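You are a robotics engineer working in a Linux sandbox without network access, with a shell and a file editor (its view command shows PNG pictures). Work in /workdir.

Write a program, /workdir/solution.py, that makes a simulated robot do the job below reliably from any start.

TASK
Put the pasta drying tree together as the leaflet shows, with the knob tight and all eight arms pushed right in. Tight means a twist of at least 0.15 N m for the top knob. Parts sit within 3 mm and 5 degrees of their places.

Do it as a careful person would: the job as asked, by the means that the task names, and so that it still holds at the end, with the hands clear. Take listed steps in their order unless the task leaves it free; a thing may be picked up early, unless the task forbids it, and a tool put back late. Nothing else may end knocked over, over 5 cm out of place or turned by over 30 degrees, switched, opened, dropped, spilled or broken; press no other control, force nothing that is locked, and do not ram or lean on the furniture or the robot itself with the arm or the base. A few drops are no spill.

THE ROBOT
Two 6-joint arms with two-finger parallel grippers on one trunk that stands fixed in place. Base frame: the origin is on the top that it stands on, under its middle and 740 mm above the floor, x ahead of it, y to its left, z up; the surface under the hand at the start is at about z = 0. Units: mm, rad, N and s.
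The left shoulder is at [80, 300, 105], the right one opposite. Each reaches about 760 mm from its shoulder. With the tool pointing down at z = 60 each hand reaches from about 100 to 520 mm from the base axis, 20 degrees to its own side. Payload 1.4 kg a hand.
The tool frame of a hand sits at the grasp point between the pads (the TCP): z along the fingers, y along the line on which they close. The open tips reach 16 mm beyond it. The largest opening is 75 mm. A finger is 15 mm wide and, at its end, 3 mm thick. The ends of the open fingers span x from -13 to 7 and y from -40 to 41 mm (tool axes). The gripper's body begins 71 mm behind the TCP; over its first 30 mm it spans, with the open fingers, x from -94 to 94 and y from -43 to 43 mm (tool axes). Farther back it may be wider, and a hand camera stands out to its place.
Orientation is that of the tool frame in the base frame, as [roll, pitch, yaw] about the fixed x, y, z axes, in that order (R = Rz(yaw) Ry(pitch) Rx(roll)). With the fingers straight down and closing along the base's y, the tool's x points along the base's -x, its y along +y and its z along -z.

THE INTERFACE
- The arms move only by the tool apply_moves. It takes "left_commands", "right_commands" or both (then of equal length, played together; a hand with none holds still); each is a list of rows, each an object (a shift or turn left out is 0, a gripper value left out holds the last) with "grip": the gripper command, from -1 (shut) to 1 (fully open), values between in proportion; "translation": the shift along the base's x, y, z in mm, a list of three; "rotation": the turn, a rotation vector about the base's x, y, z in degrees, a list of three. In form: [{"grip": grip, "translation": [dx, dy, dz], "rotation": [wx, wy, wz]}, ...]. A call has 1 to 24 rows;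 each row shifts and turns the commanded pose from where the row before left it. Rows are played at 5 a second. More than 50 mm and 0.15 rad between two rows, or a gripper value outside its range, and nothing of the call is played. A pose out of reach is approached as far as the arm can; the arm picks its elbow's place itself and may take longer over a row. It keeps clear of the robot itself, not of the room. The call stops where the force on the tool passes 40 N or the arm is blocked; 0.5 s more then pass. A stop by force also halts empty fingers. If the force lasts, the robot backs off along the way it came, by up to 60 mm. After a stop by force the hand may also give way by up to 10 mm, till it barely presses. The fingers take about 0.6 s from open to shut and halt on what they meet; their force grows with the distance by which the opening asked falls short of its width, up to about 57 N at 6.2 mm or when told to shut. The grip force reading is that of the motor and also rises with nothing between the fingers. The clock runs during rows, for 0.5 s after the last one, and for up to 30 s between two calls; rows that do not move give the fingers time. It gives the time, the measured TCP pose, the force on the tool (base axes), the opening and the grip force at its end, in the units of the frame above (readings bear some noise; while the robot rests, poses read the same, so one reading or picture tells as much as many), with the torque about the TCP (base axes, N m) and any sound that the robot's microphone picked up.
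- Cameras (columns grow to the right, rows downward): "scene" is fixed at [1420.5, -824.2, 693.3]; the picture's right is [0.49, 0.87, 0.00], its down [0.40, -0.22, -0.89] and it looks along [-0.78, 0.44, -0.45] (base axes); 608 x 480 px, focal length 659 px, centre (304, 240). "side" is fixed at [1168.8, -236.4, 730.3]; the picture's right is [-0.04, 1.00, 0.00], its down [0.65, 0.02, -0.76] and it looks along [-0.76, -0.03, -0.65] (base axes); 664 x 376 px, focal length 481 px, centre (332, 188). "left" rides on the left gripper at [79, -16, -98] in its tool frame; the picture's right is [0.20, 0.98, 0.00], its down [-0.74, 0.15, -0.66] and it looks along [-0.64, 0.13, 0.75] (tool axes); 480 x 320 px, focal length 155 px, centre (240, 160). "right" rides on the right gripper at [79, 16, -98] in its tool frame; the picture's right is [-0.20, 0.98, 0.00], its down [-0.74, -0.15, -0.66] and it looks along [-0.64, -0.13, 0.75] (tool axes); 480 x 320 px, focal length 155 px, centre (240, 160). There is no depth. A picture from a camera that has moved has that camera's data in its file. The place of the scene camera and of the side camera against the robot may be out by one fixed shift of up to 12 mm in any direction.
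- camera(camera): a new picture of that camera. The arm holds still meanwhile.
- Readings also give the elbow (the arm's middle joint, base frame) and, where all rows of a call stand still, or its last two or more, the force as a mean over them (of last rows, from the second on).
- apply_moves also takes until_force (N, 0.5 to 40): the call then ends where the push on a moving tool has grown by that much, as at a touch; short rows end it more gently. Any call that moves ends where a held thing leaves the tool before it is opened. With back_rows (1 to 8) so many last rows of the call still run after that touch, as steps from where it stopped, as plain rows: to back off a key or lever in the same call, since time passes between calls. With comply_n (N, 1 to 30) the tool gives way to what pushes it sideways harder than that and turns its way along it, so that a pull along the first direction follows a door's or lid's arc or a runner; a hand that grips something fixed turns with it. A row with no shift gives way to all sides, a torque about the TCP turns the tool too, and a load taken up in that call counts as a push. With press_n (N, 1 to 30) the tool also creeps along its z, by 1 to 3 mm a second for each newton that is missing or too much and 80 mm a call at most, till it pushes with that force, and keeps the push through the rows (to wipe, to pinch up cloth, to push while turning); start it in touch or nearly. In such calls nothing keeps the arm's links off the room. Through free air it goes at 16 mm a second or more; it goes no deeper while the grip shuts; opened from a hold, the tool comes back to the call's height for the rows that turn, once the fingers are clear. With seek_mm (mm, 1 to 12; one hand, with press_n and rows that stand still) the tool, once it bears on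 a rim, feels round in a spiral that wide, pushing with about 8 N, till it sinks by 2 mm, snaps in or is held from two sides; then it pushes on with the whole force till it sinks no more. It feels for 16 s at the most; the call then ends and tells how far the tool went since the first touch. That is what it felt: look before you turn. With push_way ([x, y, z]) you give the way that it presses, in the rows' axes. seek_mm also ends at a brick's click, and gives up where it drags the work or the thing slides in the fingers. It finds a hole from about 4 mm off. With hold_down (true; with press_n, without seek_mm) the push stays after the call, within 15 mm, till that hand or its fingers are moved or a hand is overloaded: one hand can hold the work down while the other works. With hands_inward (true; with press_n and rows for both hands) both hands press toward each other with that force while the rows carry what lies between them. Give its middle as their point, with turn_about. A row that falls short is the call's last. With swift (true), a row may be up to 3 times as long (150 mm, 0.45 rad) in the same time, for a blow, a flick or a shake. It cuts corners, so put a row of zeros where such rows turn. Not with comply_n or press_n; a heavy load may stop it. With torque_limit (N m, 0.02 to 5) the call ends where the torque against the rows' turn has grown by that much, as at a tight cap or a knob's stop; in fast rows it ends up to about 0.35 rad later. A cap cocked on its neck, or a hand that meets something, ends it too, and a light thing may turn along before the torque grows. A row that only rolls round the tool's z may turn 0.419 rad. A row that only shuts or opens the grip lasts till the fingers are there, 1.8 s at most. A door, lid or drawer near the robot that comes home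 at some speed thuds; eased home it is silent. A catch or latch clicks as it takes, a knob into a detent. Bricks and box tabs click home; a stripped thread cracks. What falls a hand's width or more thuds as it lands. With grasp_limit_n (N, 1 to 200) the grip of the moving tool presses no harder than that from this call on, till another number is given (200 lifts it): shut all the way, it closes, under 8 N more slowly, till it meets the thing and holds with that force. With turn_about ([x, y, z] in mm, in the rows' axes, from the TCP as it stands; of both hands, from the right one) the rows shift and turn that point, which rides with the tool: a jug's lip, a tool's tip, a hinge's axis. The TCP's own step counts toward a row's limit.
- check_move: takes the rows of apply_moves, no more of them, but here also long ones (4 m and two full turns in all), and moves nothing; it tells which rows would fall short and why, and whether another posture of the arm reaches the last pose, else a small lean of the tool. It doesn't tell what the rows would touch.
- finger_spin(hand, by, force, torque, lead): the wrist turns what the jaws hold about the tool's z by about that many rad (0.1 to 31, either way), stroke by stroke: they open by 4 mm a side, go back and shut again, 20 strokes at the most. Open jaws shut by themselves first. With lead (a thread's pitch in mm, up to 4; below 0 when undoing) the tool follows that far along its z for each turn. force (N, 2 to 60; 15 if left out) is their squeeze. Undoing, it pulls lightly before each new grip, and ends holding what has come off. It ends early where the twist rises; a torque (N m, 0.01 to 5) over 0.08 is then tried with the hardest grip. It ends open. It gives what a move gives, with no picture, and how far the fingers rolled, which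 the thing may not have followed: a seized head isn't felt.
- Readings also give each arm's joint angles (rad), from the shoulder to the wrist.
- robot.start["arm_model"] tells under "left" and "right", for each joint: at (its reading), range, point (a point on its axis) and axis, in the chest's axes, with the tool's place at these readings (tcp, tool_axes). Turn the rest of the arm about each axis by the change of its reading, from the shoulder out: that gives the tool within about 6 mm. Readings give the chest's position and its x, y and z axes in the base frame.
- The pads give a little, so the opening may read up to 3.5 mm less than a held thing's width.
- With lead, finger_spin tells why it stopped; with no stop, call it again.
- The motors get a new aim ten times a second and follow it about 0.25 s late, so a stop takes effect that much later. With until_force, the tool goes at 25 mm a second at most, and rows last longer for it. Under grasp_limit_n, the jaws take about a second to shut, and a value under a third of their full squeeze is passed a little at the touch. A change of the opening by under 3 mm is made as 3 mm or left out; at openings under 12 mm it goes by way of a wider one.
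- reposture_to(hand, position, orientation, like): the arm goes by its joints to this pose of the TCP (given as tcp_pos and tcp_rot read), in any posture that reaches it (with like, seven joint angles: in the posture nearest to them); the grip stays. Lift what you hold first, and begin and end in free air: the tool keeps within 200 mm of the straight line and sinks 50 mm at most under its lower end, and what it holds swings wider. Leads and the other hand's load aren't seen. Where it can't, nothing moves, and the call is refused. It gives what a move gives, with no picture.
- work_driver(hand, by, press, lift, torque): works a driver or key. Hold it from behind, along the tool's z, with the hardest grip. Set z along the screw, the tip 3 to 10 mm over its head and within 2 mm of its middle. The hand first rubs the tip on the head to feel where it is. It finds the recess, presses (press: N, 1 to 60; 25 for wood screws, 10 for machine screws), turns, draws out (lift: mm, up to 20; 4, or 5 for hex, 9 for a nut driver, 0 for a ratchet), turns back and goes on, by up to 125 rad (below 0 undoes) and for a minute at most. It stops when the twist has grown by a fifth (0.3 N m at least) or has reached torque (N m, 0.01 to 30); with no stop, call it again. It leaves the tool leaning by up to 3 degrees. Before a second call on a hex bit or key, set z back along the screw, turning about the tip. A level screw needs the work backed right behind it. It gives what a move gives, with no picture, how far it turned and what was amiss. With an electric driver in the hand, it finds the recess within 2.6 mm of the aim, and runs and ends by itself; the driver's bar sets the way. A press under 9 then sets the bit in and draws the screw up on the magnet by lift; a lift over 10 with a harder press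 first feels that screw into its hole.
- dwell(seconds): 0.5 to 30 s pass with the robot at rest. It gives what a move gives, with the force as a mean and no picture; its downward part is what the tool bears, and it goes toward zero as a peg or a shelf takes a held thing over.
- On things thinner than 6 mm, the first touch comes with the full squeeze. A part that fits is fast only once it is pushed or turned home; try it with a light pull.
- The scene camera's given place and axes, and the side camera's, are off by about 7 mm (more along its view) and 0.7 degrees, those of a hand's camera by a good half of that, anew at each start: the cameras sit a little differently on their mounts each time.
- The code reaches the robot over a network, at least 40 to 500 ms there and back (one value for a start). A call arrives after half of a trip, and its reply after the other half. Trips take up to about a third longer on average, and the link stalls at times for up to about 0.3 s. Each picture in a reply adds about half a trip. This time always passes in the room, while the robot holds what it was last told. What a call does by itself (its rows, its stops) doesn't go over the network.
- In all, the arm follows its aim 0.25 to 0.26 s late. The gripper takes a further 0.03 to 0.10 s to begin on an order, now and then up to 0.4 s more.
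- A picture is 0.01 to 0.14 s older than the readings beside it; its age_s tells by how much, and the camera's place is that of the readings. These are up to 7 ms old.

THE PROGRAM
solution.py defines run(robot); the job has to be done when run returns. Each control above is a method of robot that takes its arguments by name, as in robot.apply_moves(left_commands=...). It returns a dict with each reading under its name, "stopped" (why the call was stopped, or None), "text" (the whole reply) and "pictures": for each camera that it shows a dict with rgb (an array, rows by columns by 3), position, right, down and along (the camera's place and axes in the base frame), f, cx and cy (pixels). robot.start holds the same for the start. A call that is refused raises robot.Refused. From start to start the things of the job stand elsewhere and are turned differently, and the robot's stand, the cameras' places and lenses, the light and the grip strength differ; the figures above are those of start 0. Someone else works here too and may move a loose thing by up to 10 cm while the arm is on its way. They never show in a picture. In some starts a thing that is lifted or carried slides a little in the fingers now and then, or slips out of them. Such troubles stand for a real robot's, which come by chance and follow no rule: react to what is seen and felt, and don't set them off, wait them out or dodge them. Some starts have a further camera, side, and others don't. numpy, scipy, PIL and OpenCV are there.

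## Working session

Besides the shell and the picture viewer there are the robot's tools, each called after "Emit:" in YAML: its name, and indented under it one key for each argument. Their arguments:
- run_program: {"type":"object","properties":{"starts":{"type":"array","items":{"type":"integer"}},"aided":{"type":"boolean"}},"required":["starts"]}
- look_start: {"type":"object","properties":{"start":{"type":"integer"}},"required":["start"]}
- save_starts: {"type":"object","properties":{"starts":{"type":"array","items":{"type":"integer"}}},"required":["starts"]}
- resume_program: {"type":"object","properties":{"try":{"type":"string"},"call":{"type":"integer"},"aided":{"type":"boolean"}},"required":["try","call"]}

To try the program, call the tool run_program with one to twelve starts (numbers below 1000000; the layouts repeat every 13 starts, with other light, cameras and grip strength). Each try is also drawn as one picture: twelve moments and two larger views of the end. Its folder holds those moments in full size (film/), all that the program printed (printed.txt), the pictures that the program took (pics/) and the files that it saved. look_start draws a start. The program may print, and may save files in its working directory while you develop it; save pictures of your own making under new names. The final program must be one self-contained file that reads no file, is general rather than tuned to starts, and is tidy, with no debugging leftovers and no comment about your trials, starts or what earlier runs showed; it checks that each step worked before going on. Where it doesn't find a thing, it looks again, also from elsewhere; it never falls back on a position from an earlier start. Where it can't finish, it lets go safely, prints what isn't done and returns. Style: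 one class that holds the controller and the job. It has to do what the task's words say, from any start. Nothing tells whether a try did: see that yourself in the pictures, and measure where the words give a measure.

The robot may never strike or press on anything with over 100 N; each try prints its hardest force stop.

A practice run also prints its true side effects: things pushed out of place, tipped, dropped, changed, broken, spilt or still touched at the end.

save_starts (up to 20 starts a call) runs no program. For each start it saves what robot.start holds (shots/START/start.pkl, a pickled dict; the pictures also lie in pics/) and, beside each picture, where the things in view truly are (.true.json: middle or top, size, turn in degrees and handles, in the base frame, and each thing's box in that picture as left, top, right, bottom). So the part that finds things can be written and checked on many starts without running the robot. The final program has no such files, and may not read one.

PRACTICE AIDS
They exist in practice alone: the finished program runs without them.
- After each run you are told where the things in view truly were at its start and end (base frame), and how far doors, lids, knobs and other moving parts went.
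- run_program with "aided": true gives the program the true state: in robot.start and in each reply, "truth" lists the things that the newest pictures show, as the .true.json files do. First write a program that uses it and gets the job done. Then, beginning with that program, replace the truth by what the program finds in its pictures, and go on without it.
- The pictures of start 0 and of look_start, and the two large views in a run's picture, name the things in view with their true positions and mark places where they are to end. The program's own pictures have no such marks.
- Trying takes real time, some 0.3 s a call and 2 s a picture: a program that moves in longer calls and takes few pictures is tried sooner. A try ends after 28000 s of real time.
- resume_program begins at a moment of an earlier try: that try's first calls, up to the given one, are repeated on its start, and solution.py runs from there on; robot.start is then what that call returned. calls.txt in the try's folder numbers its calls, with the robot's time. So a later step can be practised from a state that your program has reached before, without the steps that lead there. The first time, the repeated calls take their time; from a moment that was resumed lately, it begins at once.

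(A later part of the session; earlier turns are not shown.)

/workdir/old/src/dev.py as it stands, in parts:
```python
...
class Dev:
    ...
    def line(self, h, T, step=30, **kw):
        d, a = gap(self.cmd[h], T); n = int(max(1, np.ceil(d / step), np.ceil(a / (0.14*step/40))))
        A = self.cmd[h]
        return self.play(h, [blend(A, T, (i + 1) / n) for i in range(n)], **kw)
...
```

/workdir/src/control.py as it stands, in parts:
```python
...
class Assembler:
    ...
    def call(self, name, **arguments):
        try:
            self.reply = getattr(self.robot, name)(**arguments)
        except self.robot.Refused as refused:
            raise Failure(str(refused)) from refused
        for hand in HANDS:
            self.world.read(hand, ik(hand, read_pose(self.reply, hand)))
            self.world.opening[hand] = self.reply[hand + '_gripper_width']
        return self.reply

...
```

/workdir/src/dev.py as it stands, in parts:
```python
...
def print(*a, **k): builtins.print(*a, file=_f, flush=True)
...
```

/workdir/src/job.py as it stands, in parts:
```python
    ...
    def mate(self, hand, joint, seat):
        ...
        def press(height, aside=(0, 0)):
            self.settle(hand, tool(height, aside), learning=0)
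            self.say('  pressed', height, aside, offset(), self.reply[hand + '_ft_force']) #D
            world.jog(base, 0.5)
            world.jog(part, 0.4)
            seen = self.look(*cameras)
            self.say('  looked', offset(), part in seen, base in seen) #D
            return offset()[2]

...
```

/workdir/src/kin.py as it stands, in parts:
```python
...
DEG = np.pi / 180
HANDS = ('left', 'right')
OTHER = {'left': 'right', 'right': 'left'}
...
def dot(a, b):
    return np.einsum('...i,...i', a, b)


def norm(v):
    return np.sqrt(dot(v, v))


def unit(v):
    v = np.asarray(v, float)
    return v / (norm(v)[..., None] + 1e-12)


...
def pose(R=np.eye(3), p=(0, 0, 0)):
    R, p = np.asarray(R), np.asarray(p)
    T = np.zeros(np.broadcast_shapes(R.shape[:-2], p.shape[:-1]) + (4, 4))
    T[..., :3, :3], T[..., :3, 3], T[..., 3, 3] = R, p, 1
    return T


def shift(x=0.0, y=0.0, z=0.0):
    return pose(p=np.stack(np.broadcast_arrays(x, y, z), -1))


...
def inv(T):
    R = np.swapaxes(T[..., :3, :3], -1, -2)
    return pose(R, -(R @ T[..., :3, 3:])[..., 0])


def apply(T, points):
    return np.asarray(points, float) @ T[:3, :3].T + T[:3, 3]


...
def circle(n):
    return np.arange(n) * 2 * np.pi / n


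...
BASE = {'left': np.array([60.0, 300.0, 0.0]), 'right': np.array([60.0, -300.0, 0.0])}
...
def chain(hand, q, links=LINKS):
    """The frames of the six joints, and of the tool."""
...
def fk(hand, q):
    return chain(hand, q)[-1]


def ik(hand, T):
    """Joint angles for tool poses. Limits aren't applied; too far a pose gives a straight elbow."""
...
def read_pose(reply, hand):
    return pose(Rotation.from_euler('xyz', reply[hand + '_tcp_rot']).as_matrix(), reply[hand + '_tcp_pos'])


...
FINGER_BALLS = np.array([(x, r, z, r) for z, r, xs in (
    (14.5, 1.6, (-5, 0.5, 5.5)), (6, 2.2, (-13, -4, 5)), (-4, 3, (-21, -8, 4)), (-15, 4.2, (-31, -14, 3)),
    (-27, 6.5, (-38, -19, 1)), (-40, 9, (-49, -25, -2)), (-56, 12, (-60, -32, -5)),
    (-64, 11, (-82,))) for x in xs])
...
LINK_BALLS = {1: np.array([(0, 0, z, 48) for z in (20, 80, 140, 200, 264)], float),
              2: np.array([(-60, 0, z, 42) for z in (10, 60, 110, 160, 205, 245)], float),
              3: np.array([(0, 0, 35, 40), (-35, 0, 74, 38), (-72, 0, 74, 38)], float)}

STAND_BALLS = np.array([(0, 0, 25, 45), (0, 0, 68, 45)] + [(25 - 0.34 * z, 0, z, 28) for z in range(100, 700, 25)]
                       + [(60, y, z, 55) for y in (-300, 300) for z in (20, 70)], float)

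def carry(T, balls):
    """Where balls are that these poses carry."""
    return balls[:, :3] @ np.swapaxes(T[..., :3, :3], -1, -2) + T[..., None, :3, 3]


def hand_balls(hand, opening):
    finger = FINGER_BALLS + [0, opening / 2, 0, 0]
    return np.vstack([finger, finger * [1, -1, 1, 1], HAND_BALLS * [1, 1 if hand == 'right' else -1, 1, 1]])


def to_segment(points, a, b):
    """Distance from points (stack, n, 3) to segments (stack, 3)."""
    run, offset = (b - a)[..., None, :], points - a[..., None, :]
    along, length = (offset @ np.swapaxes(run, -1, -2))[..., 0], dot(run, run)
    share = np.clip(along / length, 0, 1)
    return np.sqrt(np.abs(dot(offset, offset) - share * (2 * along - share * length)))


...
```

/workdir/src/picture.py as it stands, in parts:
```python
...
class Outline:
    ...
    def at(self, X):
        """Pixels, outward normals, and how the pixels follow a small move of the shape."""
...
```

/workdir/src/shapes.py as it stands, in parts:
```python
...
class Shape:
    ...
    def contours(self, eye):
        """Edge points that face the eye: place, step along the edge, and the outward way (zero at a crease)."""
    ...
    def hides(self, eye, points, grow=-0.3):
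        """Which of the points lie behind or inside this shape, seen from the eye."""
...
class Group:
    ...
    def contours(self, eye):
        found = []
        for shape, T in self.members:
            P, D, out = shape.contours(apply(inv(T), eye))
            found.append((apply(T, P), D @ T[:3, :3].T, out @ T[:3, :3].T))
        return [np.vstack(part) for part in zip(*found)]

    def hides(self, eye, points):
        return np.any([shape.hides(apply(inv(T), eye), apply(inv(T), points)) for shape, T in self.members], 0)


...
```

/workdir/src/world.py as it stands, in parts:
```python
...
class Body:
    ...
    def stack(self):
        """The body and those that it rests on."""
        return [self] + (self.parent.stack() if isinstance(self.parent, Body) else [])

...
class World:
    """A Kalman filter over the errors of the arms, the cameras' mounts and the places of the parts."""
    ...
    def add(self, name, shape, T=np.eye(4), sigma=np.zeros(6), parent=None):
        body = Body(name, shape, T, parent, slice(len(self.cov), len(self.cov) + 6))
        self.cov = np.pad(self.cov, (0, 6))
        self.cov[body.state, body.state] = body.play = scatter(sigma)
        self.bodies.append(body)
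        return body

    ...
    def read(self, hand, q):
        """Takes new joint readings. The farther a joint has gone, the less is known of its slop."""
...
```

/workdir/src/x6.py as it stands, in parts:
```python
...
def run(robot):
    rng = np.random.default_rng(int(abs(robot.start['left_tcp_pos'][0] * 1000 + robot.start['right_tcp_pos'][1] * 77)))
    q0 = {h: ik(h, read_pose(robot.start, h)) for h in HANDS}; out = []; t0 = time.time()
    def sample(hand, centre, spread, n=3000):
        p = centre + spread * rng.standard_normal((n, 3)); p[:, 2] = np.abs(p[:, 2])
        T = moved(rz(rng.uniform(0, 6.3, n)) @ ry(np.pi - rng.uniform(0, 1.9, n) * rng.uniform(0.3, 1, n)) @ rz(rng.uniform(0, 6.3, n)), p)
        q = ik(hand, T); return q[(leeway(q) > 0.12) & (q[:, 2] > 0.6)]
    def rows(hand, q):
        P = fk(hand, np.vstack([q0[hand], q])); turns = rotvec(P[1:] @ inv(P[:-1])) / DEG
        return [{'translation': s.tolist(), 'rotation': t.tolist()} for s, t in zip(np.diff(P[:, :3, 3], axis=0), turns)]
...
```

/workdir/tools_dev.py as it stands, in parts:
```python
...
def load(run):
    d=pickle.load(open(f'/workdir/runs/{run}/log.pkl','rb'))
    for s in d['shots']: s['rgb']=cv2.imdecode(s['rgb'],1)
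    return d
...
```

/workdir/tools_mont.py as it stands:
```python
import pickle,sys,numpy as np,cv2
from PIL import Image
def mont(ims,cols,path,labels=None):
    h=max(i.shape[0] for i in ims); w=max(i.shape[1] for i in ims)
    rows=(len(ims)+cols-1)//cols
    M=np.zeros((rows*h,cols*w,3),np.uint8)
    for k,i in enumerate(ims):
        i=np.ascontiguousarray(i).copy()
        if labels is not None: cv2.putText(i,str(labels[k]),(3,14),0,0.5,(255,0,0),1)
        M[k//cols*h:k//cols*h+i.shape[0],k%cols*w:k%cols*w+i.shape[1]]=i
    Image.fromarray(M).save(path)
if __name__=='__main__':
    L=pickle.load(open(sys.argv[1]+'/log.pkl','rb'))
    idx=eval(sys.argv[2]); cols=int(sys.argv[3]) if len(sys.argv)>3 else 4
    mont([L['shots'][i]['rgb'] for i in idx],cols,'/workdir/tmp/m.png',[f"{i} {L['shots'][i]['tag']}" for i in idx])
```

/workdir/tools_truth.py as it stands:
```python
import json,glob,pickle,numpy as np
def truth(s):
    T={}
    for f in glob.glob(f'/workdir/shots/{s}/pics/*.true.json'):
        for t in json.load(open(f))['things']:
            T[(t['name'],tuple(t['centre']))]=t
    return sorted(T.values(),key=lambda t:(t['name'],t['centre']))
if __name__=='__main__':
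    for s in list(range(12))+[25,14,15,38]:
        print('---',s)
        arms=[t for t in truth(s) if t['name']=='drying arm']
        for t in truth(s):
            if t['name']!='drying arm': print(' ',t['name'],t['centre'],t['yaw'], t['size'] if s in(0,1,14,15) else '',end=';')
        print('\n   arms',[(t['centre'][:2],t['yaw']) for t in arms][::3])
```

```bash
cd /workdir; cat > tmp/selfc.py <<'E'
exec(open('/workdir/tools_dev.py').read())
import scipy.sparse as sp
B,F=pickle.load(open('/workdir/tmp/selfd.pkl','rb'))
rng=np.random.default_rng(int(sys.argv[1]) if sys.argv[1:] else 0)
# name, frame, a, b, r
C=[('fing','F',(-5,8,5),(-35,15,-55),18),('fing2','F',(-75,12,-62),(-5,12,-56),12),
('plate',6,(-44,-35,-82),(-44,35,-82),28),('motor',6,(-44,0,-100),(-44,0,-165),30),('camarm',6,(5,4,-140),(70,15,-116),8),('cam',6,(80,18,-112),(88,18,-104),18),
('w3a',3,(0,0,0),(0,0,74),33),('w3b',3,(0,0,74),(-72,0,74),35),
('fore',2,(-60,0,0),(-60,0,245),42),('elb',2,(0,0,0),(-60,0,0),45),('upper',1,(0,0,0),(0,0,264),38),('l0',0,(0,0,40),(20,0,105),45),
('base','B',(0,0,0),(0,0,87),66),('bplate','B',(0,-70,0),(0,70,0),40),
('trunk','S',(0,0,0),(0,0,68),43),('pole','S',(25,0,0),(-213,0,700),26)]
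P0=np.array([[*c[2],*c[3],c[4]] for c in C],float); N=[c[0] for c in C]
def inst(hand,q):
    """instances: (capsule index, matrices n x 4 x 4 incl. mirror)"""
    fr=chain(hand,q); n=len(q); out=[]; m=np.diag([1,1 if hand=='right' else -1,1,1.])
    for i,c in enumerate(C):
        if c[1]=='F': out+=[(i,fr[6]@np.diag([1,s,1,1.])@shift(y=37.5)) for s in (1,-1)]
        elif c[1]==6: out.append((i,fr[6]@m))
        elif c[1]=='B': out.append((i,np.tile(pose(p=BASE[hand]),(n,1,1))))
        elif c[1]!='S': out.append((i,fr[c[1]]))
    return out
def segseg(a,b,c,d):
    u,v,w=b-a,d-c,a-c; A,Bb,Cc,D,E=dot(u,u)+1e-9,dot(u,v),dot(v,v)+1e-9,dot(u,w),dot(v,w)
    s=np.clip((Bb*E-Cc*D)/(A*Cc-Bb*Bb+1e-9),0,1); t=np.clip((Bb*s+E)/Cc,0,1); s=np.clip((Bb*t-D)/A,0,1)
    g=w+s[...,None]*u-t[...,None]*v
    return norm(g),s,t,g
def prep(S):
    Ms=[]
    for hand in HANDS:
        s=[x for x in S if x[0]==hand]; q=np.array([x[1] for x in s]); qo=np.array([x[2] for x in s])
        own,oth=inst(hand,q),inst(OTHER[hand],qo); st=[(i,np.tile(np.eye(4),(len(q),1,1))) for i,c in enumerate(C) if c[1]=='S']
        Ms.append(np.stack([m for _,m in own+oth+st],1)[:,:,:3].astype(np.float32))
    idx=np.array([i for i,_ in own+oth+st]); k=len(own); pairs=[]
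    for a in range(k):
        fa=C[idx[a]][1]
        for b in range(len(idx)):
            fb=C[idx[b]][1]
            if b<k:
                if fa in('F',6,3) and fb in('B',0,1) and not (fa==3 and fb==1): pairs.append((a,b,0))
            elif fa not in('B',0): pairs.append((a,b,int(b<2*k)))
    return np.concatenate(Ms),idx,np.array(pairs)
def evalu(P,M,idx,pairs):
    out=[]
    for m in np.array_split(M,len(M)//1500+1):
        a=np.einsum('nkij,kj->nki',m,np.c_[P[idx,:3],np.ones(len(idx))].astype(np.float32)); b=np.einsum('nkij,kj->nki',m,np.c_[P[idx,3:6],np.ones(len(idx))].astype(np.float32))
        i,j=pairs[:,0],pairs[:,1]; d,s,t,g=segseg(a[:,i],b[:,i],a[:,j],b[:,j]); d=d-P[idx[i],6]-P[idx[j],6]
        k=d.argmin(1); n=np.arange(len(m)); out.append((d[n,k],k,s[n,k],t[n,k],unit(g[n,k])))
    return [np.concatenate(x) for x in zip(*out)]
def jac(M,idx,pairs,k,s,t,g):
    n=np.arange(len(k)); J=np.zeros((len(k),len(C),7))
    for col,w,sg in ((0,s,1),(1,t,-1)):
        ii=pairs[k,col]; l=sg*np.einsum('ni,nij->nj',g,M[n,ii][:,:,:3])
        np.add.at(J,(n,idx[ii]),np.c_[l*(1-w)[:,None],l*w[:,None],-np.ones(len(k))])
    return J.reshape(len(k),-1)
MB,idx,pairs=prep(B); MF,_,_=prep([(b[0],b[5],b[2]) for b in B]+[F[i] for i in rng.choice(len(F),9000)])
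P=P0+rng.standard_normal(P0.shape)*[6,6,6,6,6,6,2]*(len(sys.argv)>1)
dF=evalu(P,MF,idx,pairs)[0]; MF=MF[dF<22]; print(len(MB),len(MF),len(pairs))
for it in range(45):
    d,*r=evalu(P,MB,idx,pairs); J=jac(MB,idx,pairs,*r); df,*rf=evalu(P,MF,idx,pairs); bad=df<0; Jf=jac(MF[bad],idx,pairs,*[x[bad] for x in rf])
    sc=max(2.5,10*.92**it); w=1/(1+(d/sc)**2); wf=0.5/(1+(df[bad]/sc)**2)
    H=J.T@(J*w[:,None])+Jf.T@(Jf*wf[:,None])+0.02*np.eye(P.size); g=J.T@(w*d)+Jf.T@(wf*df[bad])+0.02*(P-P0).ravel()
    P=P-np.clip(np.linalg.solve(H+0.3*np.eye(P.size),g),-8,8).reshape(P.shape)
    if it%11==0: print(it,np.percentile(d,[1,10,50,90,99]).round(1),bad.sum(),np.percentile(df,[1,5]).round(1))
for n,p in zip(N,P): print(n,p.round(0))
G={}
for dd,k in zip(d,r[0]): G.setdefault((N[idx[pairs[k,0]]],N[idx[pairs[k,1]]],pairs[k,2]),[]).append(dd)
for g in sorted(G):
    if len(G[g])>25: print(g,len(G[g]),np.percentile(G[g],[2,10,50,90,98]).round(0))
pickle.dump((C,P),open('/workdir/tmp/selfP.pkl','wb'))
E
time ./py tmp/selfc.py
```

```text
4722 8128 272
0 [-28.6 -12.8   0.   13.6  28.2] 3057 [-29.6 -17.6]
11 [-14.2  -5.3   0.1   5.2  13.8] 1959 [-13.5  -6.3]
22 [-14.3  -5.1   0.1   5.1  13.9] 1932 [-13.3  -6.2]
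33 [-14.1  -5.1   0.1   5.2  14.3] 1925 [-13.   -5.8]
44 [-14.   -5.1   0.1   5.2  14.1] 1934 [-12.7  -5.7]
fing [  2.   1.  11. -36.   7. -24.   5.]
fing2 [-88.  17. -58.   3.  17. -52.   8.]
plate [-46. -64. -97. -46.  64. -91.  -2.]
motor [ -45.    2. -149.  -40.    1. -154.   30.]
camarm [   3.   12. -129.   70.    7. -118.   -4.]
cam [  87.   18. -108.   86.   19. -109.   15.]
w3a [ -3. -16.  -8.  -5.  -0.  69.  37.]
w3b [  8.   3.  22. -68.  -0.  67.  38.]
fore [-52. -14.   1. -69.   9. 250.  39.]
elb [-50. -33.  23. -51.  31.  25.  54.]
upper [  6.   0.  14. -33.   9. 259.  43.]
l0 [-10.   1.  46.  22.  -0.  99.  47.]
base [-7.  5. 16.  1.  2. 99. 61.]
bplate [  1. -72.  41.   1.  73.  38.  43.]
trunk [15. -0. 32. -4.  0. 71. 41.]
pole [  29.    1.   11. -215.   -0.  699.   21.]
('cam', 'base', np.int64(0)) 39 [-6. -3. -0.  4.  6.]
('cam', 'bplate', np.int64(0)) 39 [-17. -10.  -2.   2.   4.]
('cam', 'l0', np.int64(0)) 50 [-6. -4. -2.  1.  2.]
('cam', 'pole', np.int64(0)) 190 [-6. -5. -1.  2.  9.]
('cam', 'trunk', np.int64(0)) 91 [-12.  -8.  -2.   2.   7.]
('cam', 'upper', np.int64(0)) 316 [-8. -6. -2.  3.  6.]
('cam', 'w3b', np.int64(1)) 52 [-10.  -7.  -1.   4.   7.]
('elb', 'w3b', np.int64(1)) 31 [-9. -6. -0.  5.  9.]
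('fing', 'bplate', np.int64(0)) 429 [-15.  -5.   0.   5.   8.]
('fing', 'bplate', np.int64(1)) 49 [-18.  -6.   1.   4.   6.]
('fing', 'fore', np.int64(1)) 68 [-4. -2.  2.  5.  8.]
('fing', 'pole', np.int64(0)) 130 [-3. -2.  1.  3.  5.]
('fing', 'trunk', np.int64(0)) 348 [-11.  -7.   0.   5.   9.]
('fing', 'w3a', np.int64(1)) 26 [-6. -2.  1.  6. 10.]
('fing', 'w3b', np.int64(1)) 106 [-8. -5.  2.  7. 10.]
('fing2', 'base', np.int64(0)) 26 [-12.  -8.  -0.   3.   6.]
('fing2', 'bplate', np.int64(0)) 305 [-10.  -4.   1.   5.   9.]
('fing2', 'bplate', np.int64(1)) 70 [-22. -16.   1.   4.   7.]
('fing2', 'fing2', np.int64(1)) 27 [-16. -14.  -5.   3.   5.]
('fing2', 'fore', np.int64(1)) 56 [-5. -3.  1.  9. 13.]
('fing2', 'l0', np.int64(0)) 224 [-4. -3.  0.  3.  7.]
('fing2', 'pole', np.int64(0)) 328 [-3. -2.  0.  5. 13.]
('fing2', 'trunk', np.int64(0)) 353 [-7. -3.  1.  7. 14.]
('fing2', 'upper', np.int64(0)) 60 [-3. -3.  0.  3.  5.]
('fing2', 'w3a', np.int64(1)) 33 [-5. -2.  0.  4.  8.]
('fing2', 'w3b', np.int64(1)) 129 [-7. -3.  3. 10. 23.]
('fore', 'fing', np.int64(1)) 50 [-8. -3.  1.  4.  7.]
('fore', 'fing2', np.int64(1)) 43 [-7. -5. -1.  5. 11.]
('fore', 'w3b', np.int64(1)) 34 [-9. -6. -1.  6. 14.]
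('w3a', 'fing', np.int64(1)) 40 [-5. -2.  2.  6.  8.]
('w3a', 'fing2', np.int64(1)) 31 [-3. -1.  2.  8. 10.]
('w3a', 'pole', np.int64(0)) 40 [-7. -4. -0.  2.  6.]
('w3b', 'cam', np.int64(1)) 41 [-6. -5.  1.  5.  6.]
('w3b', 'fing', np.int64(1)) 115 [-6. -5.  1.  5.  8.]
('w3b', 'fing2', np.int64(1)) 131 [-6. -4.  3.  9. 19.]
('w3b', 'pole', np.int64(0)) 50 [-8. -7. -1.  2.  7.]
('w3b', 'w3b', np.int64(1)) 46 [-11.  -9.  -2.   4.   9.]
real	0m18.531s
user	0m17.935s
sys	0m0.177s
```

```bash
cd /workdir; cat > tmp/selfe.py <<'E'
exec(open('/workdir/tools_dev.py').read())
B,F=pickle.load(open('/workdir/tmp/selfd.pkl','rb'))
pts=[]
for hand in HANDS:
    q=np.array([b[1] for b in B if b[0]==hand]+[f[1] for f in F if f[0]==hand])
    b=hand_balls(hand,75)[:2*len(FINGER_BALLS)]
    c=carry(fk(hand,q),b).reshape(-1,3); r=np.tile(b[:,3],len(q)); k=(np.abs(c[:,0]-20)<200)&(c[:,2]<200)
    pts.append(np.c_[c[k],r[k]])
p=np.vstack(pts); p[:,1]=np.abs(p[:,1]); print(len(p))
ims=[]
for z in (8,20,40,60,80,100,130):
    im=np.zeros((2*460,2*280),np.uint8)
    s=p[np.abs(p[:,2]-z)<np.maximum(p[:,3],3)]
    for x,y,zz,r in s: cv2.circle(im,(int(2*(x+120)),int(2*y)),max(1,int(2*np.sqrt(max(r*r-(zz-z)**2,0)))),255,-1)
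    im=cv2.cvtColor(im,8)
    for x in range(-100,160,50): cv2.line(im,(2*(x+120),0),(2*(x+120),920),(0,0,255) if x else (255,0,0),1)
    for y in range(0,460,50): cv2.line(im,(0,2*y),(560,2*y),(0,0,255),1)
    cv2.putText(im,'z%d'%z,(10,300),0,1.5,(0,160,0),3)
    ims.append(cv2.resize(im,None,fx=.5,fy=.5,interpolation=cv2.INTER_AREA))
cv2.imwrite('/workdir/tmp/m.png',np.vstack([np.hstack(ims[:4]),np.hstack(ims[4:]+[0*ims[0]])]))
E
time ./py tmp/selfe.py
```

```text
1698072
real	0m3.933s
user	0m3.432s
sys	0m0.344s
```

View /workdir/tmp/m.png

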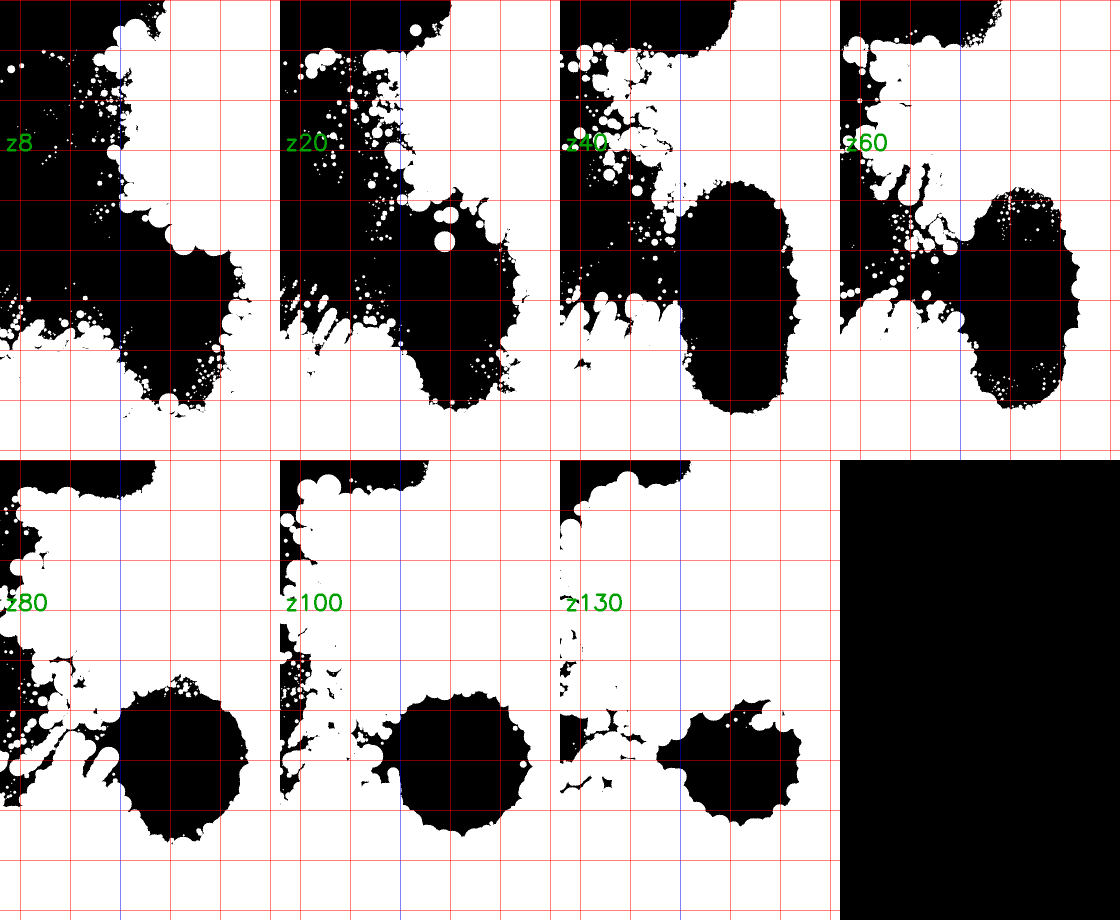

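```bash
cd /workdir; cat > tmp/selff.py <<'E'
exec(open('/workdir/tools_dev.py').read())
B,F=pickle.load(open('/workdir/tmp/selfd.pkl','rb'))
rng=np.random.default_rng(0)
C=[('upper',1,(0,0,10),(-10,0,259),43),('l0',0,(0,0,45),(20,0,105),50),
('base','B',(0,0,20),(0,0,100),61),('bplate','B',(0,-70,40),(0,70,40),46),
('trunk','S',(10,0,35),(-60,0,35),48),('trunk2','S',(5,0,60),(-90,0,70),30),('pole','S',(25,0,0),(-213,0,700),26)]
P0=np.array([[*c[2],*c[3],c[4]] for c in C],float); N=[c[0] for c in C]
nf=2*len(FINGER_BALLS); names=['finger']*nf+['plate']*12+['motor']*3+['camarm']*4+['cam']+['upper']*5+['fore']*6+['wrist']*3
def prep(S):
    Cs,Ms=[],[]
    for hand in HANDS:
        q=np.array([x[1] for x in S if x[0]==hand]); fr=chain(hand,q); n=len(q)
        groups=[(fr[6],hand_balls(hand,75))]+[(fr[i],b) for i,b in LINK_BALLS.items()]
        Cs.append(np.concatenate([carry(T,b) for T,b in groups],-2)); r=np.concatenate([b[:,3] for _,b in groups])
        one=lambda T: np.tile(T,(n,1,1))
        M=[(i,fr[c[1]] if c[1] in (0,1) else one(pose(p=BASE[hand])) if c[1]=='B' else one(np.eye(4)),c[1]!='S') for i,c in enumerate(C)]+[(i,one(pose(p=BASE[OTHER[hand]])),False) for i,c in enumerate(C) if c[1]=='B']
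        Ms.append(np.stack([m for _,m,_ in M],1))
    r=r-np.array([{'cam':4,'camarm':8,'motor':2,'plate':2,'wrist':3}.get(n,0) for n in names])*0
    return np.concatenate(Cs),r,np.concatenate(Ms),np.array([i for i,_,_ in M]),np.array([o for *_,o in M])
def evalu(P,c,r,M,idx,own):
    n=np.arange(len(c)); D=[]
    A=np.einsum('nkij,kj->nki',M[:,:,:3],np.c_[P[idx,:3],np.ones(len(idx))]); Bq=np.einsum('nkij,kj->nki',M[:,:,:3],np.c_[P[idx,3:6],np.ones(len(idx))])
    for k in range(len(idx)):
        d=to_segment(c,A[:,k],Bq[:,k])-r-P[idx[k],6]
        if own[k]: d[:,-14:]=999
        D.append(d)
    D=np.stack(D,1).reshape(len(c),-1); m=D.argmin(1); k,b=m//len(r),m%len(r)
    u=Bq[n,k]-A[n,k]; s=np.clip(dot(c[n,b]-A[n,k],u)/dot(u,u),0,1); g=unit(A[n,k]+s[:,None]*u-c[n,b]); l=np.einsum('ni,nij->nj',g,M[n,k][:,:3,:3])
    J=np.zeros((len(c),len(C),7)); J[n,idx[k]]=np.c_[l*(1-s)[:,None],l*s[:,None],-np.ones(len(c))]
    return D[n,m],J.reshape(len(c),-1),k,b
Bb=[b for b in B if 'body' in b[3]]; SB=prep(Bb); SF=prep([(b[0],b[5]) for b in Bb]+[F[i] for i in rng.choice(len(F),5000)])
P=P0.copy()
for it in range(30):
    d,J,k,b=evalu(P,*SB); df,Jf,_,_=evalu(P,*SF); bad=df<0; Jf=Jf[bad]
    sc=max(2.5,10*.9**it); w=np.where(d>0,1,.3)/(1+(d/sc)**2); wf=0.15/(1+(df[bad]/sc)**2)
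    H=J.T@(J*w[:,None])+Jf.T@(Jf*wf[:,None])+0.02*np.eye(P.size); g=J.T@(w*d)+Jf.T@(wf*df[bad])+0.02*(P-P0).ravel()
    P=P-np.clip(np.linalg.solve(H+0.3*np.eye(P.size),g),-8,8).reshape(P.shape)
print(np.percentile(d,[1,10,50,90,95,99]).round(1),bad.sum(),np.percentile(df,[1,5]).round(1))
for n,p in zip(N,P): print(n,p.round(0))
G={}
for dd,kk,bb in zip(d,k,b): G.setdefault((N[SB[3][kk]]+"'"*int(kk>=len(C)),names[bb]),[]).append(dd)
for g in sorted(G):
    if len(G[g])>15: print(g,len(G[g]),np.percentile(G[g],[2,10,50,90,98]).round(0))
E
time ./py tmp/selff.py; for s in 1 2 3; do ./py tmp/selfc.py $s | grep -E '^(44|w3|fore|elb|upper|cam|fing) ?'; done
```

```text
[-19.2  -9.9  -1.9   2.5   3.8   7.2] 1852 [-14.2  -7.6]
upper [ -6.   1.  26. -60.  -8. 247.  49.]
l0 [ 10.  -1.  41.  33.   0. 100.  41.]
base [ 0.  1. 17. -2. -1. 95. 59.]
bplate [  1. -71.  42.   1.  72.  43.  46.]
trunk [  2.   1.  40. -51.  -7.  20.  54.]
trunk2 [  5.   1.  59. -90.   2.  67.  24.]
pole [  29.   -2.   25. -221.    6.  697.   24.]
('base', 'cam') 20 [-6. -5. -2.  2.  2.]
('bplate', 'cam') 50 [-23. -17.  -9.  -4.   2.]
('bplate', 'finger') 765 [-17.  -7.  -1.   2.   4.]
("bplate'", 'finger') 109 [-18. -10.  -1.   4.   7.]
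("bplate'", 'plate') 16 [-31. -26.  -8.   1.   5.]
("bplate'", 'wrist') 19 [-12. -10.  -6.   1.   2.]
('l0', 'cam') 110 [-12. -11.  -6.  -2.  -1.]
('l0', 'finger') 293 [-5. -3. -1.  3.  5.]
('pole', 'cam') 223 [-16. -13.  -9.  -5.  -2.]
('pole', 'camarm') 21 [-24. -20. -11.  -2.   1.]
('pole', 'finger') 501 [-7. -5. -1.  4.  9.]
('pole', 'fore') 33 [-13. -12.  -6.   1.   5.]
('pole', 'motor') 23 [-9. -9. -3.  1.  3.]
('pole', 'plate') 61 [-9. -6. -1.  5.  8.]
('pole', 'wrist') 74 [-15. -13.  -8.   0.   3.]
('trunk', 'cam') 62 [-19. -17.  -8.  -1.   2.]
('trunk', 'finger') 573 [-16.  -9.  -1.   3.   6.]
('trunk', 'plate') 22 [-11.  -9.   1.   5.   5.]
('upper', 'cam') 251 [-9. -6. -1.  2.  4.]
44 [-13.1  -4.3   0.5   5.7  17.9] 1583 [-11.   -4.9]
fing [  4.   1.  12. -90.  22. -67.   3.]
fing2 [-89.  17. -56.   4.  19. -50.   6.]
camarm [   4.   11. -124.   78.   24. -135.   -3.]
cam [  87.   26. -108.   92.   16. -109.    8.]
w3a [-4. 15. -8. -7. -0. 70. 37.]
w3b [  9.  -7.  12. -69.   0.  68.  38.]
fore [-54.   8.  -3. -71.  -6. 251.  38.]
elb [ -5. -18.   4. -52.  37.  25.  50.]
upper [  4.  -0.  28. -49.   9. 253.  45.]
44 [-13.1  -4.1   0.5   5.5  14.3] 1586 [-11.2  -4.6]
fing [  1.  -0.  11.   2.  21. -60.   6.]
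fing2 [-88.  18. -59. -45.  16. -47.   8.]
camarm [   3.   25. -135.   72.   -3. -113.   -3.]
cam [  91.   16. -109.   86.   26. -109.   10.]
w3a [-5. 16. -9. -6. -0. 75. 36.]
w3b [  3.  -1.  29. -69.  -0.  67.  38.]
fore [-64.  33.  10. -67. -14. 252.  37.]
elb [ -7.   2. -11. -53. -20.  24.  62.]
upper [  5.  -0.  30. -51.   7. 250.  43.]
44 [-12.8  -4.3   0.5   5.6  15.1] 1615 [-10.4  -4.7]
fing [  3.   1.  12. -86.  21. -67.   5.]
fing2 [-89.  18. -57.   4.  19. -52.   7.]
camarm [   1.   23. -134.   78.    0. -117.   -3.]
cam [  89.   29. -108.   96.   14. -108.    6.]
w3a [ 0.  7. -5. -7.  0. 29. 45.]
w3b [ 10.  -6.  13. -69.  -0.  68.  38.]
fore [-53.  14.   1. -71.  -9. 251.  37.]
elb [-49. -32.  25. -50.  32.  25.  54.]
upper [  0.  -1.  -5. -27.   5. 263.  47.]
real	0m8.534s
user	0m7.136s
sys	0m0.832s
```

```bash
cd /workdir; N=22 W=200 ./sm 034 0 1 2 3 4 5 6
```

```text
=== 034_start0 END wall 3763 robot 3544 cpu 179
fit the collar 1 :: [196 #73 t=360] FAILURE the collar can't be put in its place as it is held
fit the collar 2 :: [205 #77 t=372] FAILURE the collar can't be put in its place as it is held
fit the collar 3 :: | 223 check_move None ['left hand would fall short: row 6 (row 6: the arm would meet the other arm; short by 16.0 mm and 0.035 rad; no clear posture reaches the last pose from here
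fit the collar 3 :: | 224 check_move None ['left hand would fall short: row 6 (row 6: the arm would meet the other arm; short by 16.0 mm and 0.035 rad; no clear posture reaches the last pose from here
fit the collar 3 :: | 225 check_move None ['left hand would fall short: row 6 (row 6: the arm would meet the other arm; short by 16.0 mm and 0.035 rad; no clear posture reaches the last pose from here
fit the collar 3 :: [248 #93 t=433] FAILURE the post isn't where it was
fit the collar 4 :: [252 #94 t=446] event scene found lower foot 0.95 True [355.86 64.36 151.11]
fit the dark hub 1 :: [360 #141 t=641] FAILURE the dark hub doesn't go in
fit the knob 1 :: | 412 check_move None ["right hand would fall short: row 1, 2, 3 (row 1: the arm would meet the robot's body; short by 6.0 mm and 0.0 rad; no clear posture reaches the last pose from
fit the knob 1 :: [415 #161 t=727] FAILURE the right arm would come too near the robot
fit the knob 2 :: | 426 check_move None ["right hand would fall short: row 10 (row 10: the arm would meet the robot's body; short by 4.0 mm and 0.017 rad; no clear posture reaches the last pose from h
fit the knob 2 :: | 428 apply_moves None ["right hand out of reach, approached as far as the arm can: row 11 (row 11: the arm would meet the robot's body; short by 4.0 mm and 0.017 rad)"]
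fit the knob 2 :: [428 #165 t=748] FAILURE a move was cut short (out of reach)
fit the knob 3 :: | 443 check_move None ["right hand would fall short: row 3 (row 3: the arm would meet the robot's body; short by 9.0 mm and 0.017 rad; no clear posture reaches the last pose from her
fit the knob 3 :: [445 #170 t=776] FAILURE the right arm would come too near the robot
fit the knob 4 :: | 460 check_move None ["right hand would fall short: row 1, 2 (row 1: the arm would meet the robot's body; short by 8.0 mm and 0.017 rad; no clear posture reaches the last pose from 
fit the knob 4 :: [463 #175 t=804] FAILURE the right arm would come too near the robot
fit the knob 5 :: | 499 apply_moves stopped in row 24 (left hand): the arm was blocked; the commanded pose is now the measured one ['the left forearm leant on something, up to 18 N', 'stops so far: 1'
fit the knob 5 :: [499 #184 t=870] FAILURE a move was cut short (stopped in row 24 (left hand): the arm was blocked; the commanded pose is now the measured one)
fit the knob 6 :: | 500 dwell None ['stops so far: 1']
fit the knob 6 :: | 501 apply_moves None ['stops so far: 1']
fit the knob 6 :: | 502 apply_moves None ['stops so far: 1']
=== 034_start1 END wall 892 robot 789 cpu 62
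fit the post 1 :: [158 #61 t=276] FAILURE the post doesn't go in
fit the knob 1 :: | 320 check_move None ["right hand would fall short: row 1, 2 (row 1: the arm would meet the robot's body; short by 14.0 mm and 0.052 rad; no clear posture reaches the last pose from
fit the knob 1 :: | 321 check_move None ["right hand would fall short: row 1, 2, 3 (row 1: the arm would meet the robot's body; short by 5.0 mm and 0.017 rad; no clear posture reaches the last pose fr
fit the knob 1 :: | 322 check_move None ["right hand would fall short: row 1, 2, 3 (row 1: the arm would meet the robot's body; short by 5.0 mm and 0.017 rad; no clear posture reaches the last pose fr
fit the knob 1 :: | 323 check_move None ["right hand would fall short: row 1, 2, 3 (row 1: the arm would meet the robot's body; short by 5.0 mm and 0.017 rad; no clear posture reaches the last pose fr
fit the knob 1 :: [323 #122 t=590] FAILURE there is no free way for the right arm
fit the knob 2 :: | 338 check_move None ["right hand would fall short: row 2, 3, 4 (row 2: the arm would meet the robot's body; short by 4.0 mm and 0.017 rad; no clear posture reaches the last pose fr
fit the knob 2 :: | 339 check_move None ["right hand would fall short: row 4, 5 (row 4: the arm would meet the robot's body; short by 14.0 mm and 0.035 rad; no clear posture reaches the last pose from
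fit the knob 2 :: | 340 check_move None ["right hand would fall short: row 4, 5 (row 4: the arm would meet the robot's body; short by 14.0 mm and 0.035 rad; no clear posture reaches the last pose from
fit the knob 2 :: | 341 check_move None ["right hand would fall short: row 4, 5 (row 4: the arm would meet the robot's body; short by 14.0 mm and 0.035 rad; no clear posture reaches the last pose from
fit the knob 2 :: [341 #126 t=614] FAILURE there is no free way for the right arm
fit the knob 3 :: | 355 check_move None ["right hand would fall short: row 9, 10 (row 9: the arm would meet the robot's body; short by 11.0 mm and 0.017 rad; no clear posture reaches the last pose fro
fit the knob 3 :: | 356 check_move None ["right hand would fall short: row 9, 10 (row 9: the arm would meet the robot's body; short by 8.0 mm and 0.017 rad; no clear posture reaches the last pose from
fit the knob 3 :: | 357 check_move None ["right hand would fall short: row 9, 10 (row 9: the arm would meet the robot's body; short by 8.0 mm and 0.017 rad; no clear posture reaches the last pose from
fit the knob 3 :: | 358 check_move None ["right hand would fall short: row 9, 10 (row 9: the arm would meet the robot's body; short by 8.0 mm and 0.017 rad; no clear posture reaches the last pose from
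fit the knob 3 :: [358 #130 t=638] FAILURE there is no free way for the right arm
fit the knob 4 :: | 370 check_move None ["right hand would fall short: row 2, 3 (row 2: the arm would meet the robot's body; short by 17.0 mm and 0.035 rad; another posture of the arm reaches the last
fit the knob 4 :: | 371 check_move None ["right hand would fall short: row 3, 4, 5 (row 3: the arm would meet the robot's body; short by 10.0 mm and 0.017 rad; another posture of the arm reaches the l
fit the knob 4 :: | 372 check_move None ["right hand would fall short: row 3, 4, 5 (row 3: the arm would meet the robot's body; short by 10.0 mm and 0.017 rad; another posture of the arm reaches the l
fit the knob 4 :: | 373 check_move None ["right hand would fall short: row 3, 4, 5 (row 3: the arm would meet the robot's body; short by 10.0 mm and 0.017 rad; another posture of the arm reaches the l
fit the knob 4 :: [373 #134 t=658] FAILURE there is no free way for the right arm
fit the knob 5 :: | 386 check_move None ["right hand would fall short: row 17, 18, 19 (row 17: the arm would meet the robot's body; short by 4.0 mm and 0.017 rad; no clear posture reaches the last pos
=== 034_start2 END wall 3099 robot 2928 cpu 125
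fit the knob 1 :: [293 #105 t=545] FAILURE the post isn't where it was
tighten the knob 1 :: | 345 apply_moves None ['the left forearm leant on something, up to 9 N']
tighten the knob 1 :: | 346 apply_moves None ["right hand out of reach, approached as far as the arm can: row 1 (row 1: the arm can't take that pose from this posture; short by 0.0 mm and 0.052 rad)",
tighten the knob 1 :: | 349 apply_moves None ['right hand out of reach, approached as far as the arm can: row 8 (row 8: joint 4 at its end (1 is at the shoulder); short by 3.0 mm and 0.017 rad)']
tighten the knob 1 :: [355 #123 t=681] FAILURE a move was cut short (out of reach)
=== 034_start3 END wall 142 robot 95 cpu 16
fit the upper foot 1 :: TypeError: can't multiply sequence by non-int of type 'numpy.bool'
=== 034_start4 END wall 3096 robot 2955 cpu 106
fit the upper foot 1 :: [74 #28 t=172] FAILURE the upper foot doesn't go right down
fit the upper foot 2 :: [98 #38 t=230] FAILURE the upper foot doesn't go right down
fit the post 1 :: [181 #76 t=395] FAILURE the post doesn't go in
push in arm 6 1 :: | 849 check_move None ['left hand would fall short: row 13, 14, 15 (row 13: the arm would meet the other arm; short by 11.0 mm and 0.017 rad; no clear posture reaches the last pose 
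push in arm 6 1 :: | 850 check_move None ['left hand would fall short: row 11, 12, 13 (row 11: the arm would meet the other arm; short by 30.0 mm and 0.105 rad; no clear posture reaches the last pose 
push in arm 6 1 :: | 851 check_move None ['left hand would fall short: row 12, 13, 14 (row 12: the arm would meet the other arm; short by 14.0 mm and 0.052 rad; no clear posture reaches the last pose 
push in arm 6 1 :: | 852 check_move None ['left hand would fall short: row 12, 13, 14 (row 12: the arm would meet the other arm; short by 14.0 mm and 0.052 rad; no clear posture reaches the last pose 
push in arm 6 1 :: [852 #297 t=1991] FAILURE there is no free way for the left arm
push in arm 6 2 :: | 870 apply_moves None ['left hand out of reach, approached as far as the arm can: row 1 (row 1: the arm would meet the other arm; short by 13.0 mm and 0.052 rad)']
push in arm 6 2 :: | 872 apply_moves stopped in row 6 (left hand): the arm was blocked (hand on something outside); the commanded pose is now the measured one ['stops so far: 1', 'stopped in row 6 (le
push in arm 6 2 :: | 873 check_move None ['left hand would fall short: row 2, 3, 4 (row 2: the arm would meet the other arm; short by 14.0 mm and 0.052 rad; another posture of the arm reaches the last
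push in arm 6 2 :: | 874 check_move None ['left hand would fall short: row 2, 3, 4 (row 2: the arm would meet the other arm; short by 14.0 mm and 0.052 rad; another posture of the arm reaches the last
push in arm 6 2 :: [874 #305 t=2018] FAILURE a move was cut short (out of reach)
push in arm 6 3 :: | 875 dwell None ['stops so far: 1']
push in arm 6 3 :: | 877 apply_moves None ['stops so far: 1']
push in arm 6 3 :: | 878 apply_moves None ['stops so far: 1']
push in arm 6 3 :: | 879 apply_moves None ['stops so far: 1']
push in arm 6 3 :: TypeError: can't multiply sequence by non-int of type 'numpy.bool'
=== 034_start5 END wall 3454 robot 3251 cpu 161
fit the upper foot 1 :: [76 #28 t=167] FAILURE the upper foot doesn't go right down
fit the post 1 :: [173 #71 t=337] FAILURE the post doesn't go in
fit the knob 1 :: [406 #156 t=771] FAILURE the post isn't where it was
push in arm 3 1 :: [797 #258 t=1622] FAILURE an arm doesn't go in
=== 034_start6 END wall 83 robot 60 cpu 8
lay the lower foot 1 :: TypeError: can't multiply sequence by non-int of type 'numpy.bool'
```

```bash
cd /workdir; python3 - <<'E'
import re
p='/workdir/src/kin.py'; s=open(p).read()
s=s.replace("""              2: np.array([(-60, 0, z, 42) for z in (10, 60, 110, 160, 205, 245)], float),
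""","""              2: np.array([(-50, -30, 24, 52), (-50, 30, 24, 52)] + [(-62, 0, z, 42) for z in (70, 115, 160, 205, 250)],
                          float),
""")
a=s.index("STAND_BALLS ="); b=s.index("def carry")
s=s[:a]+'''# The trunk with its pole, and an arm's base, as capsules (one end, other end, radius).
TRUNK = (((2, 0, 40), (-55, 0, 25), 54), ((5, 0, 59), (-90, 0, 67), 26), ((29, 0, 25), (-218, 0, 697), 25))
PLINTH = (((0, 0, 17), (0, 0, 95), 60), ((0, -72, 42), (0, 72, 42), 46))
SHOULDER = (((10, 0, 41), (33, 0, 100), 42), ((-6, 0, 26), (-30, 0, 255), 47))
STAND_BALLS = np.array([(0, 0, 25, 45), (0, 0, 68, 45)] + [(25 - 0.34 * z, 0, z, 28) for z in range(100, 700, 25)]
                       + [(60, y, z, 55) for y in (-300, 300) for z in (20, 70)], float)


'''+s[b:]
open(p,'w').write(s)
E
./lg 034_start4 | grep -n 'push in arm 6' ; ./lg 034_start4 | awk '/STEP push in arm 6 1/{f=1} f' | grep -v 'stops so far: 1.\]$' | cut -c1-260 | head -40
```

```text
279:[837 #294 t=1959] STEP push in arm 6 1
291:[852 #297 t=1991] STEP push in arm 6 2
298:[874 #305 t=2018] STEP push in arm 6 3
[837 #294 t=1959] STEP push in arm 6 1
[837 #294 t=1959] PAIR [('d0', 0, 4.5), ('d1', 7, 5.1), ('d2', 3, 5.9)] 1
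[837 #294 t=1959] FETCH dowel direct 5.1 left detour inf None
[837 #294 t=1959] TAKE left dowel [ 0. 3.98 0.35 72.95 72.95 -66.85] [-27.66 12.29 116.05 56.04 2.51 -32.39]
[840 #295 t=1969] hover [-0. -0.01 0.01 0.01 -0. -0. ] [0.22 0.4 0.34 0.11 0.2 0.22]
[843 #296 t=1974] at grasp [-0.5 -0.48 -1.72 0.09 -0.06 0.22]
[846 #297 t=1978] lifted 11.3 [-0.95 -0.23 -2.81 0.01 -0.46 0.25] [0.23 0.79 0.37 0.86 0.25 0.53]
 | 849 check_move None ['left hand would fall short: row 13, 14, 15 (row 13: the arm would meet the other arm; short by 11.0 mm and 0.017 rad; no clear posture reaches the last pose from here; it doe
 | 850 check_move None ['left hand would fall short: row 11, 12, 13 (row 11: the arm would meet the other arm; short by 30.0 mm and 0.105 rad; no clear posture reaches the last pose from here; it doe
 | 851 check_move None ['left hand would fall short: row 12, 13, 14 (row 12: the arm would meet the other arm; short by 14.0 mm and 0.052 rad; no clear posture reaches the last pose from here; it doe
 | 852 check_move None ['left hand would fall short: row 12, 13, 14 (row 12: the arm would meet the other arm; short by 14.0 mm and 0.052 rad; no clear posture reaches the last pose from here; it doe
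[852 #297 t=1991] FAILURE there is no free way for the left arm
[852 #297 t=1991] STEP push in arm 6 2
[868 #305 t=2012] PLANT left ('dark hub', 1) ['left'] [ 50.1 -3.66 -26.62] [-90.25 17.36 87.35 8.47 -47.52 73.84]
 | 870 apply_moves None ['left hand out of reach, approached as far as the arm can: row 1 (row 1: the arm would meet the other arm; short by 13.0 mm and 0.052 rad)']
 | 872 apply_moves stopped in row 6 (left hand): the arm was blocked (hand on something outside); the commanded pose is now the measured one ['stops so far: 1', 'stopped in row 6 (left hand): the arm
 | 873 check_move None ['left hand would fall short: row 2, 3, 4 (row 2: the arm would meet the other arm; short by 14.0 mm and 0.052 rad; another posture of the arm reaches the last pose)']
 | 874 check_move None ['left hand would fall short: row 2, 3, 4 (row 2: the arm would meet the other arm; short by 14.0 mm and 0.052 rad; another posture of the arm reaches the last pose)']
[874 #305 t=2018] FAILURE a move was cut short (out of reach)
[874 #305 t=2018] STEP push in arm 6 3
 d.assemble()
 step()
 for place in [last] * root.play.any() + [p for some in (hints, places)
TypeError: can't multiply sequence by non-int of type 'numpy.bool'

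[887 #313 t=2030] END wall 3096 robot 2955 cpu 106
```

```bash
cd /workdir; cat > tmp/tr.py <<'E'
# tr.py RUN from to : readings per call
exec(open('/workdir/tools_dev.py').read())
d=pickle.load(open(f'/workdir/runs/{sys.argv[1]}/log.pkl','rb')); a,b=map(int,sys.argv[2:4]); hs=sys.argv[4:] or HANDS; last={}
np.set_printoptions(precision=0,suppress=True)
for n,name,r in d['log']:
    if a<=n<=b and name=='apply_moves':
        s=''
        for h in hs:
            q=ik(h,read_pose(r,h))
            if h not in last or np.abs(q-last[h][0]).max()>.003 or abs(r[h+'_gripper_width']-last[h][1])>1: s+=' %s p%s q%s F%s w%.0f'%(h[0].upper(),np.array(r[h+'_tcp_pos']),q/DEG,np.array(r[h+'_ft_force']),r[h+'_gripper_width'])
            last[h]=q,r[h+'_gripper_width']
        print(n,'t%.0f'%r['time'],' '.join(s.replace('.','').split()))
E
./py tmp/tr.py 034_start4 846 880; cat tools_mont.py; cat > tmp/sh.py <<'E'
# sh.py RUN shot... : montage with model overlay (red = seen, blue = not)
exec(open('/workdir/tools_dev.py').read())
d=pickle.load(open(f'/workdir/runs/{sys.argv[1]}/log.pkl','rb'))
W=World(d['start'],np.random.default_rng(0)); SH={b.name:b.shape for b in W.bodies if b.shape}
import os; K=float(os.environ.get('K',1.3)); ims=[]
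for i in map(int,sys.argv[2:]):
    s=d['shots'][i-1]; im=cv2.resize(cv2.imdecode(s['rgb'],1),None,fx=K,fy=K,interpolation=cv2.INTER_CUBIC)
    txt=[]
    for name,T,seen,fit in s.get('parts',()):
        sh=SH[name]
        if not len(sh.edges) or os.environ.get('RAW'): continue
        X=inv(s['camera'])@T; eye=inv(X)[:3,3]; P=sh.contours(eye)[0]; P=P[~sh.hides(eye,P)][::2]; c=apply(X,P); c=c[c[:,2]>20]
        for u in (np.array([s['cx'],s['cy']])+s['f']*c[:,:2]/c[:,2:])*K:
            if abs(u).max()<3000: cv2.circle(im,tuple(int(x) for x in u),0,(0,0,255) if seen else (255,0,0),-1)
        if fit and name!='dowel': txt.append('%s%s'%(name,fit))
    print(i,s['cam'],'call',s['n'],*txt)
    cv2.putText(im,'%d %s'%(i,s['cam']),(4,16),0,.55,(0,255,255),2); ims.append(im)
h=max(i.shape[0] for i in ims); w=max(i.shape[1] for i in ims); ims=[np.pad(i,((0,h-i.shape[0]),(0,w-i.shape[1]),(0,0))) for i in ims]
n=min(len(ims),int(os.environ.get('C',2))); ims+=[0*ims[0]]*(-len(ims)%n)
cv2.imwrite('/workdir/tmp/m.png',np.vstack([np.hstack(ims[i:i+n]) for i in range(0,len(ims),n)]))
E
./py tmp/sh.py 034_start4 302 303 304 305
```

```text
847 t1984 L p[265 154 61] q[-28 11 109 66 3 -32] F[ 0 0 -3] w11 R p[ 333 -424 390] q[-24 -12 65 70 1 2] F[-0 0 -3] w46
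848 t1991 L p[360 -46 342] q[-61 15 56 55 -27 26] F[-2 4 -5] w11 R p[ 333 -424 391] q[-24 -12 65 70 2 2] F[ 0 0 -2] w46
854 t1999 L p[357 348 376] q[ 9 -12 67 71 -1 -1] F[ 2 -1 4] w11
855 t2001 R p[ 333 -425 385] q[-24 -12 66 70 1 2] F[-0 1 2] w46
860 t2004 R p[ 332 -424 387] q[-24 -12 65 71 1 2] F[-2 2 -6] w46
862 t2010 L p[ 201 -202 343] q[-92 19 77 5 -51 72] F[-0 -0 10] w11
864 t2012 L p[ 198 -204 343] q[-92 19 78 5 -51 73] F[-0 0 10] w11
870 t2016 R p[ 331 -424 388] q[-24 -12 65 71 1 2] F[-1 1 -4] w46
872 t2018 L p[ 196 -212 345] q[-92 22 74 5 -52 74] F[-1 0 4] w11
877 t2027 L p[358 342 374] q[ 7 -13 70 68 -1 2] F[ 0 -1 -2] w11
878 t2028 L p[353 344 373] q[ 9 -14 70 69 0 1] F[ 2 -1 -3] w11
879 t2030 R p[ 335 -426 383] q[-24 -12 67 70 1 2] F[ 1 -1 4] w46
import pickle,sys,numpy as np,cv2
from PIL import Image
def mont(ims,cols,path,labels=None):
    h=max(i.shape[0] for i in ims); w=max(i.shape[1] for i in ims)
    rows=(len(ims)+cols-1)//cols
    M=np.zeros((rows*h,cols*w,3),np.uint8)
    for k,i in enumerate(ims):
        i=np.ascontiguousarray(i).copy()
        if labels is not None: cv2.putText(i,str(labels[k]),(3,14),0,0.5,(255,0,0),1)
        M[k//cols*h:k//cols*h+i.shape[0],k%cols*w:k%cols*w+i.shape[1]]=i
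    Image.fromarray(M).save(path)
if __name__=='__main__':
    L=pickle.load(open(sys.argv[1]+'/log.pkl','rb'))
    idx=eval(sys.argv[2]); cols=int(sys.argv[3]) if len(sys.argv)>3 else 4
    mont([L['shots'][i]['rgb'] for i in idx],cols,'/workdir/tmp/m.png',[f"{i} {L['shots'][i]['tag']}" for i in idx])
302 left call 865
303 left call 866
304 left call 867
305 left call 868
```

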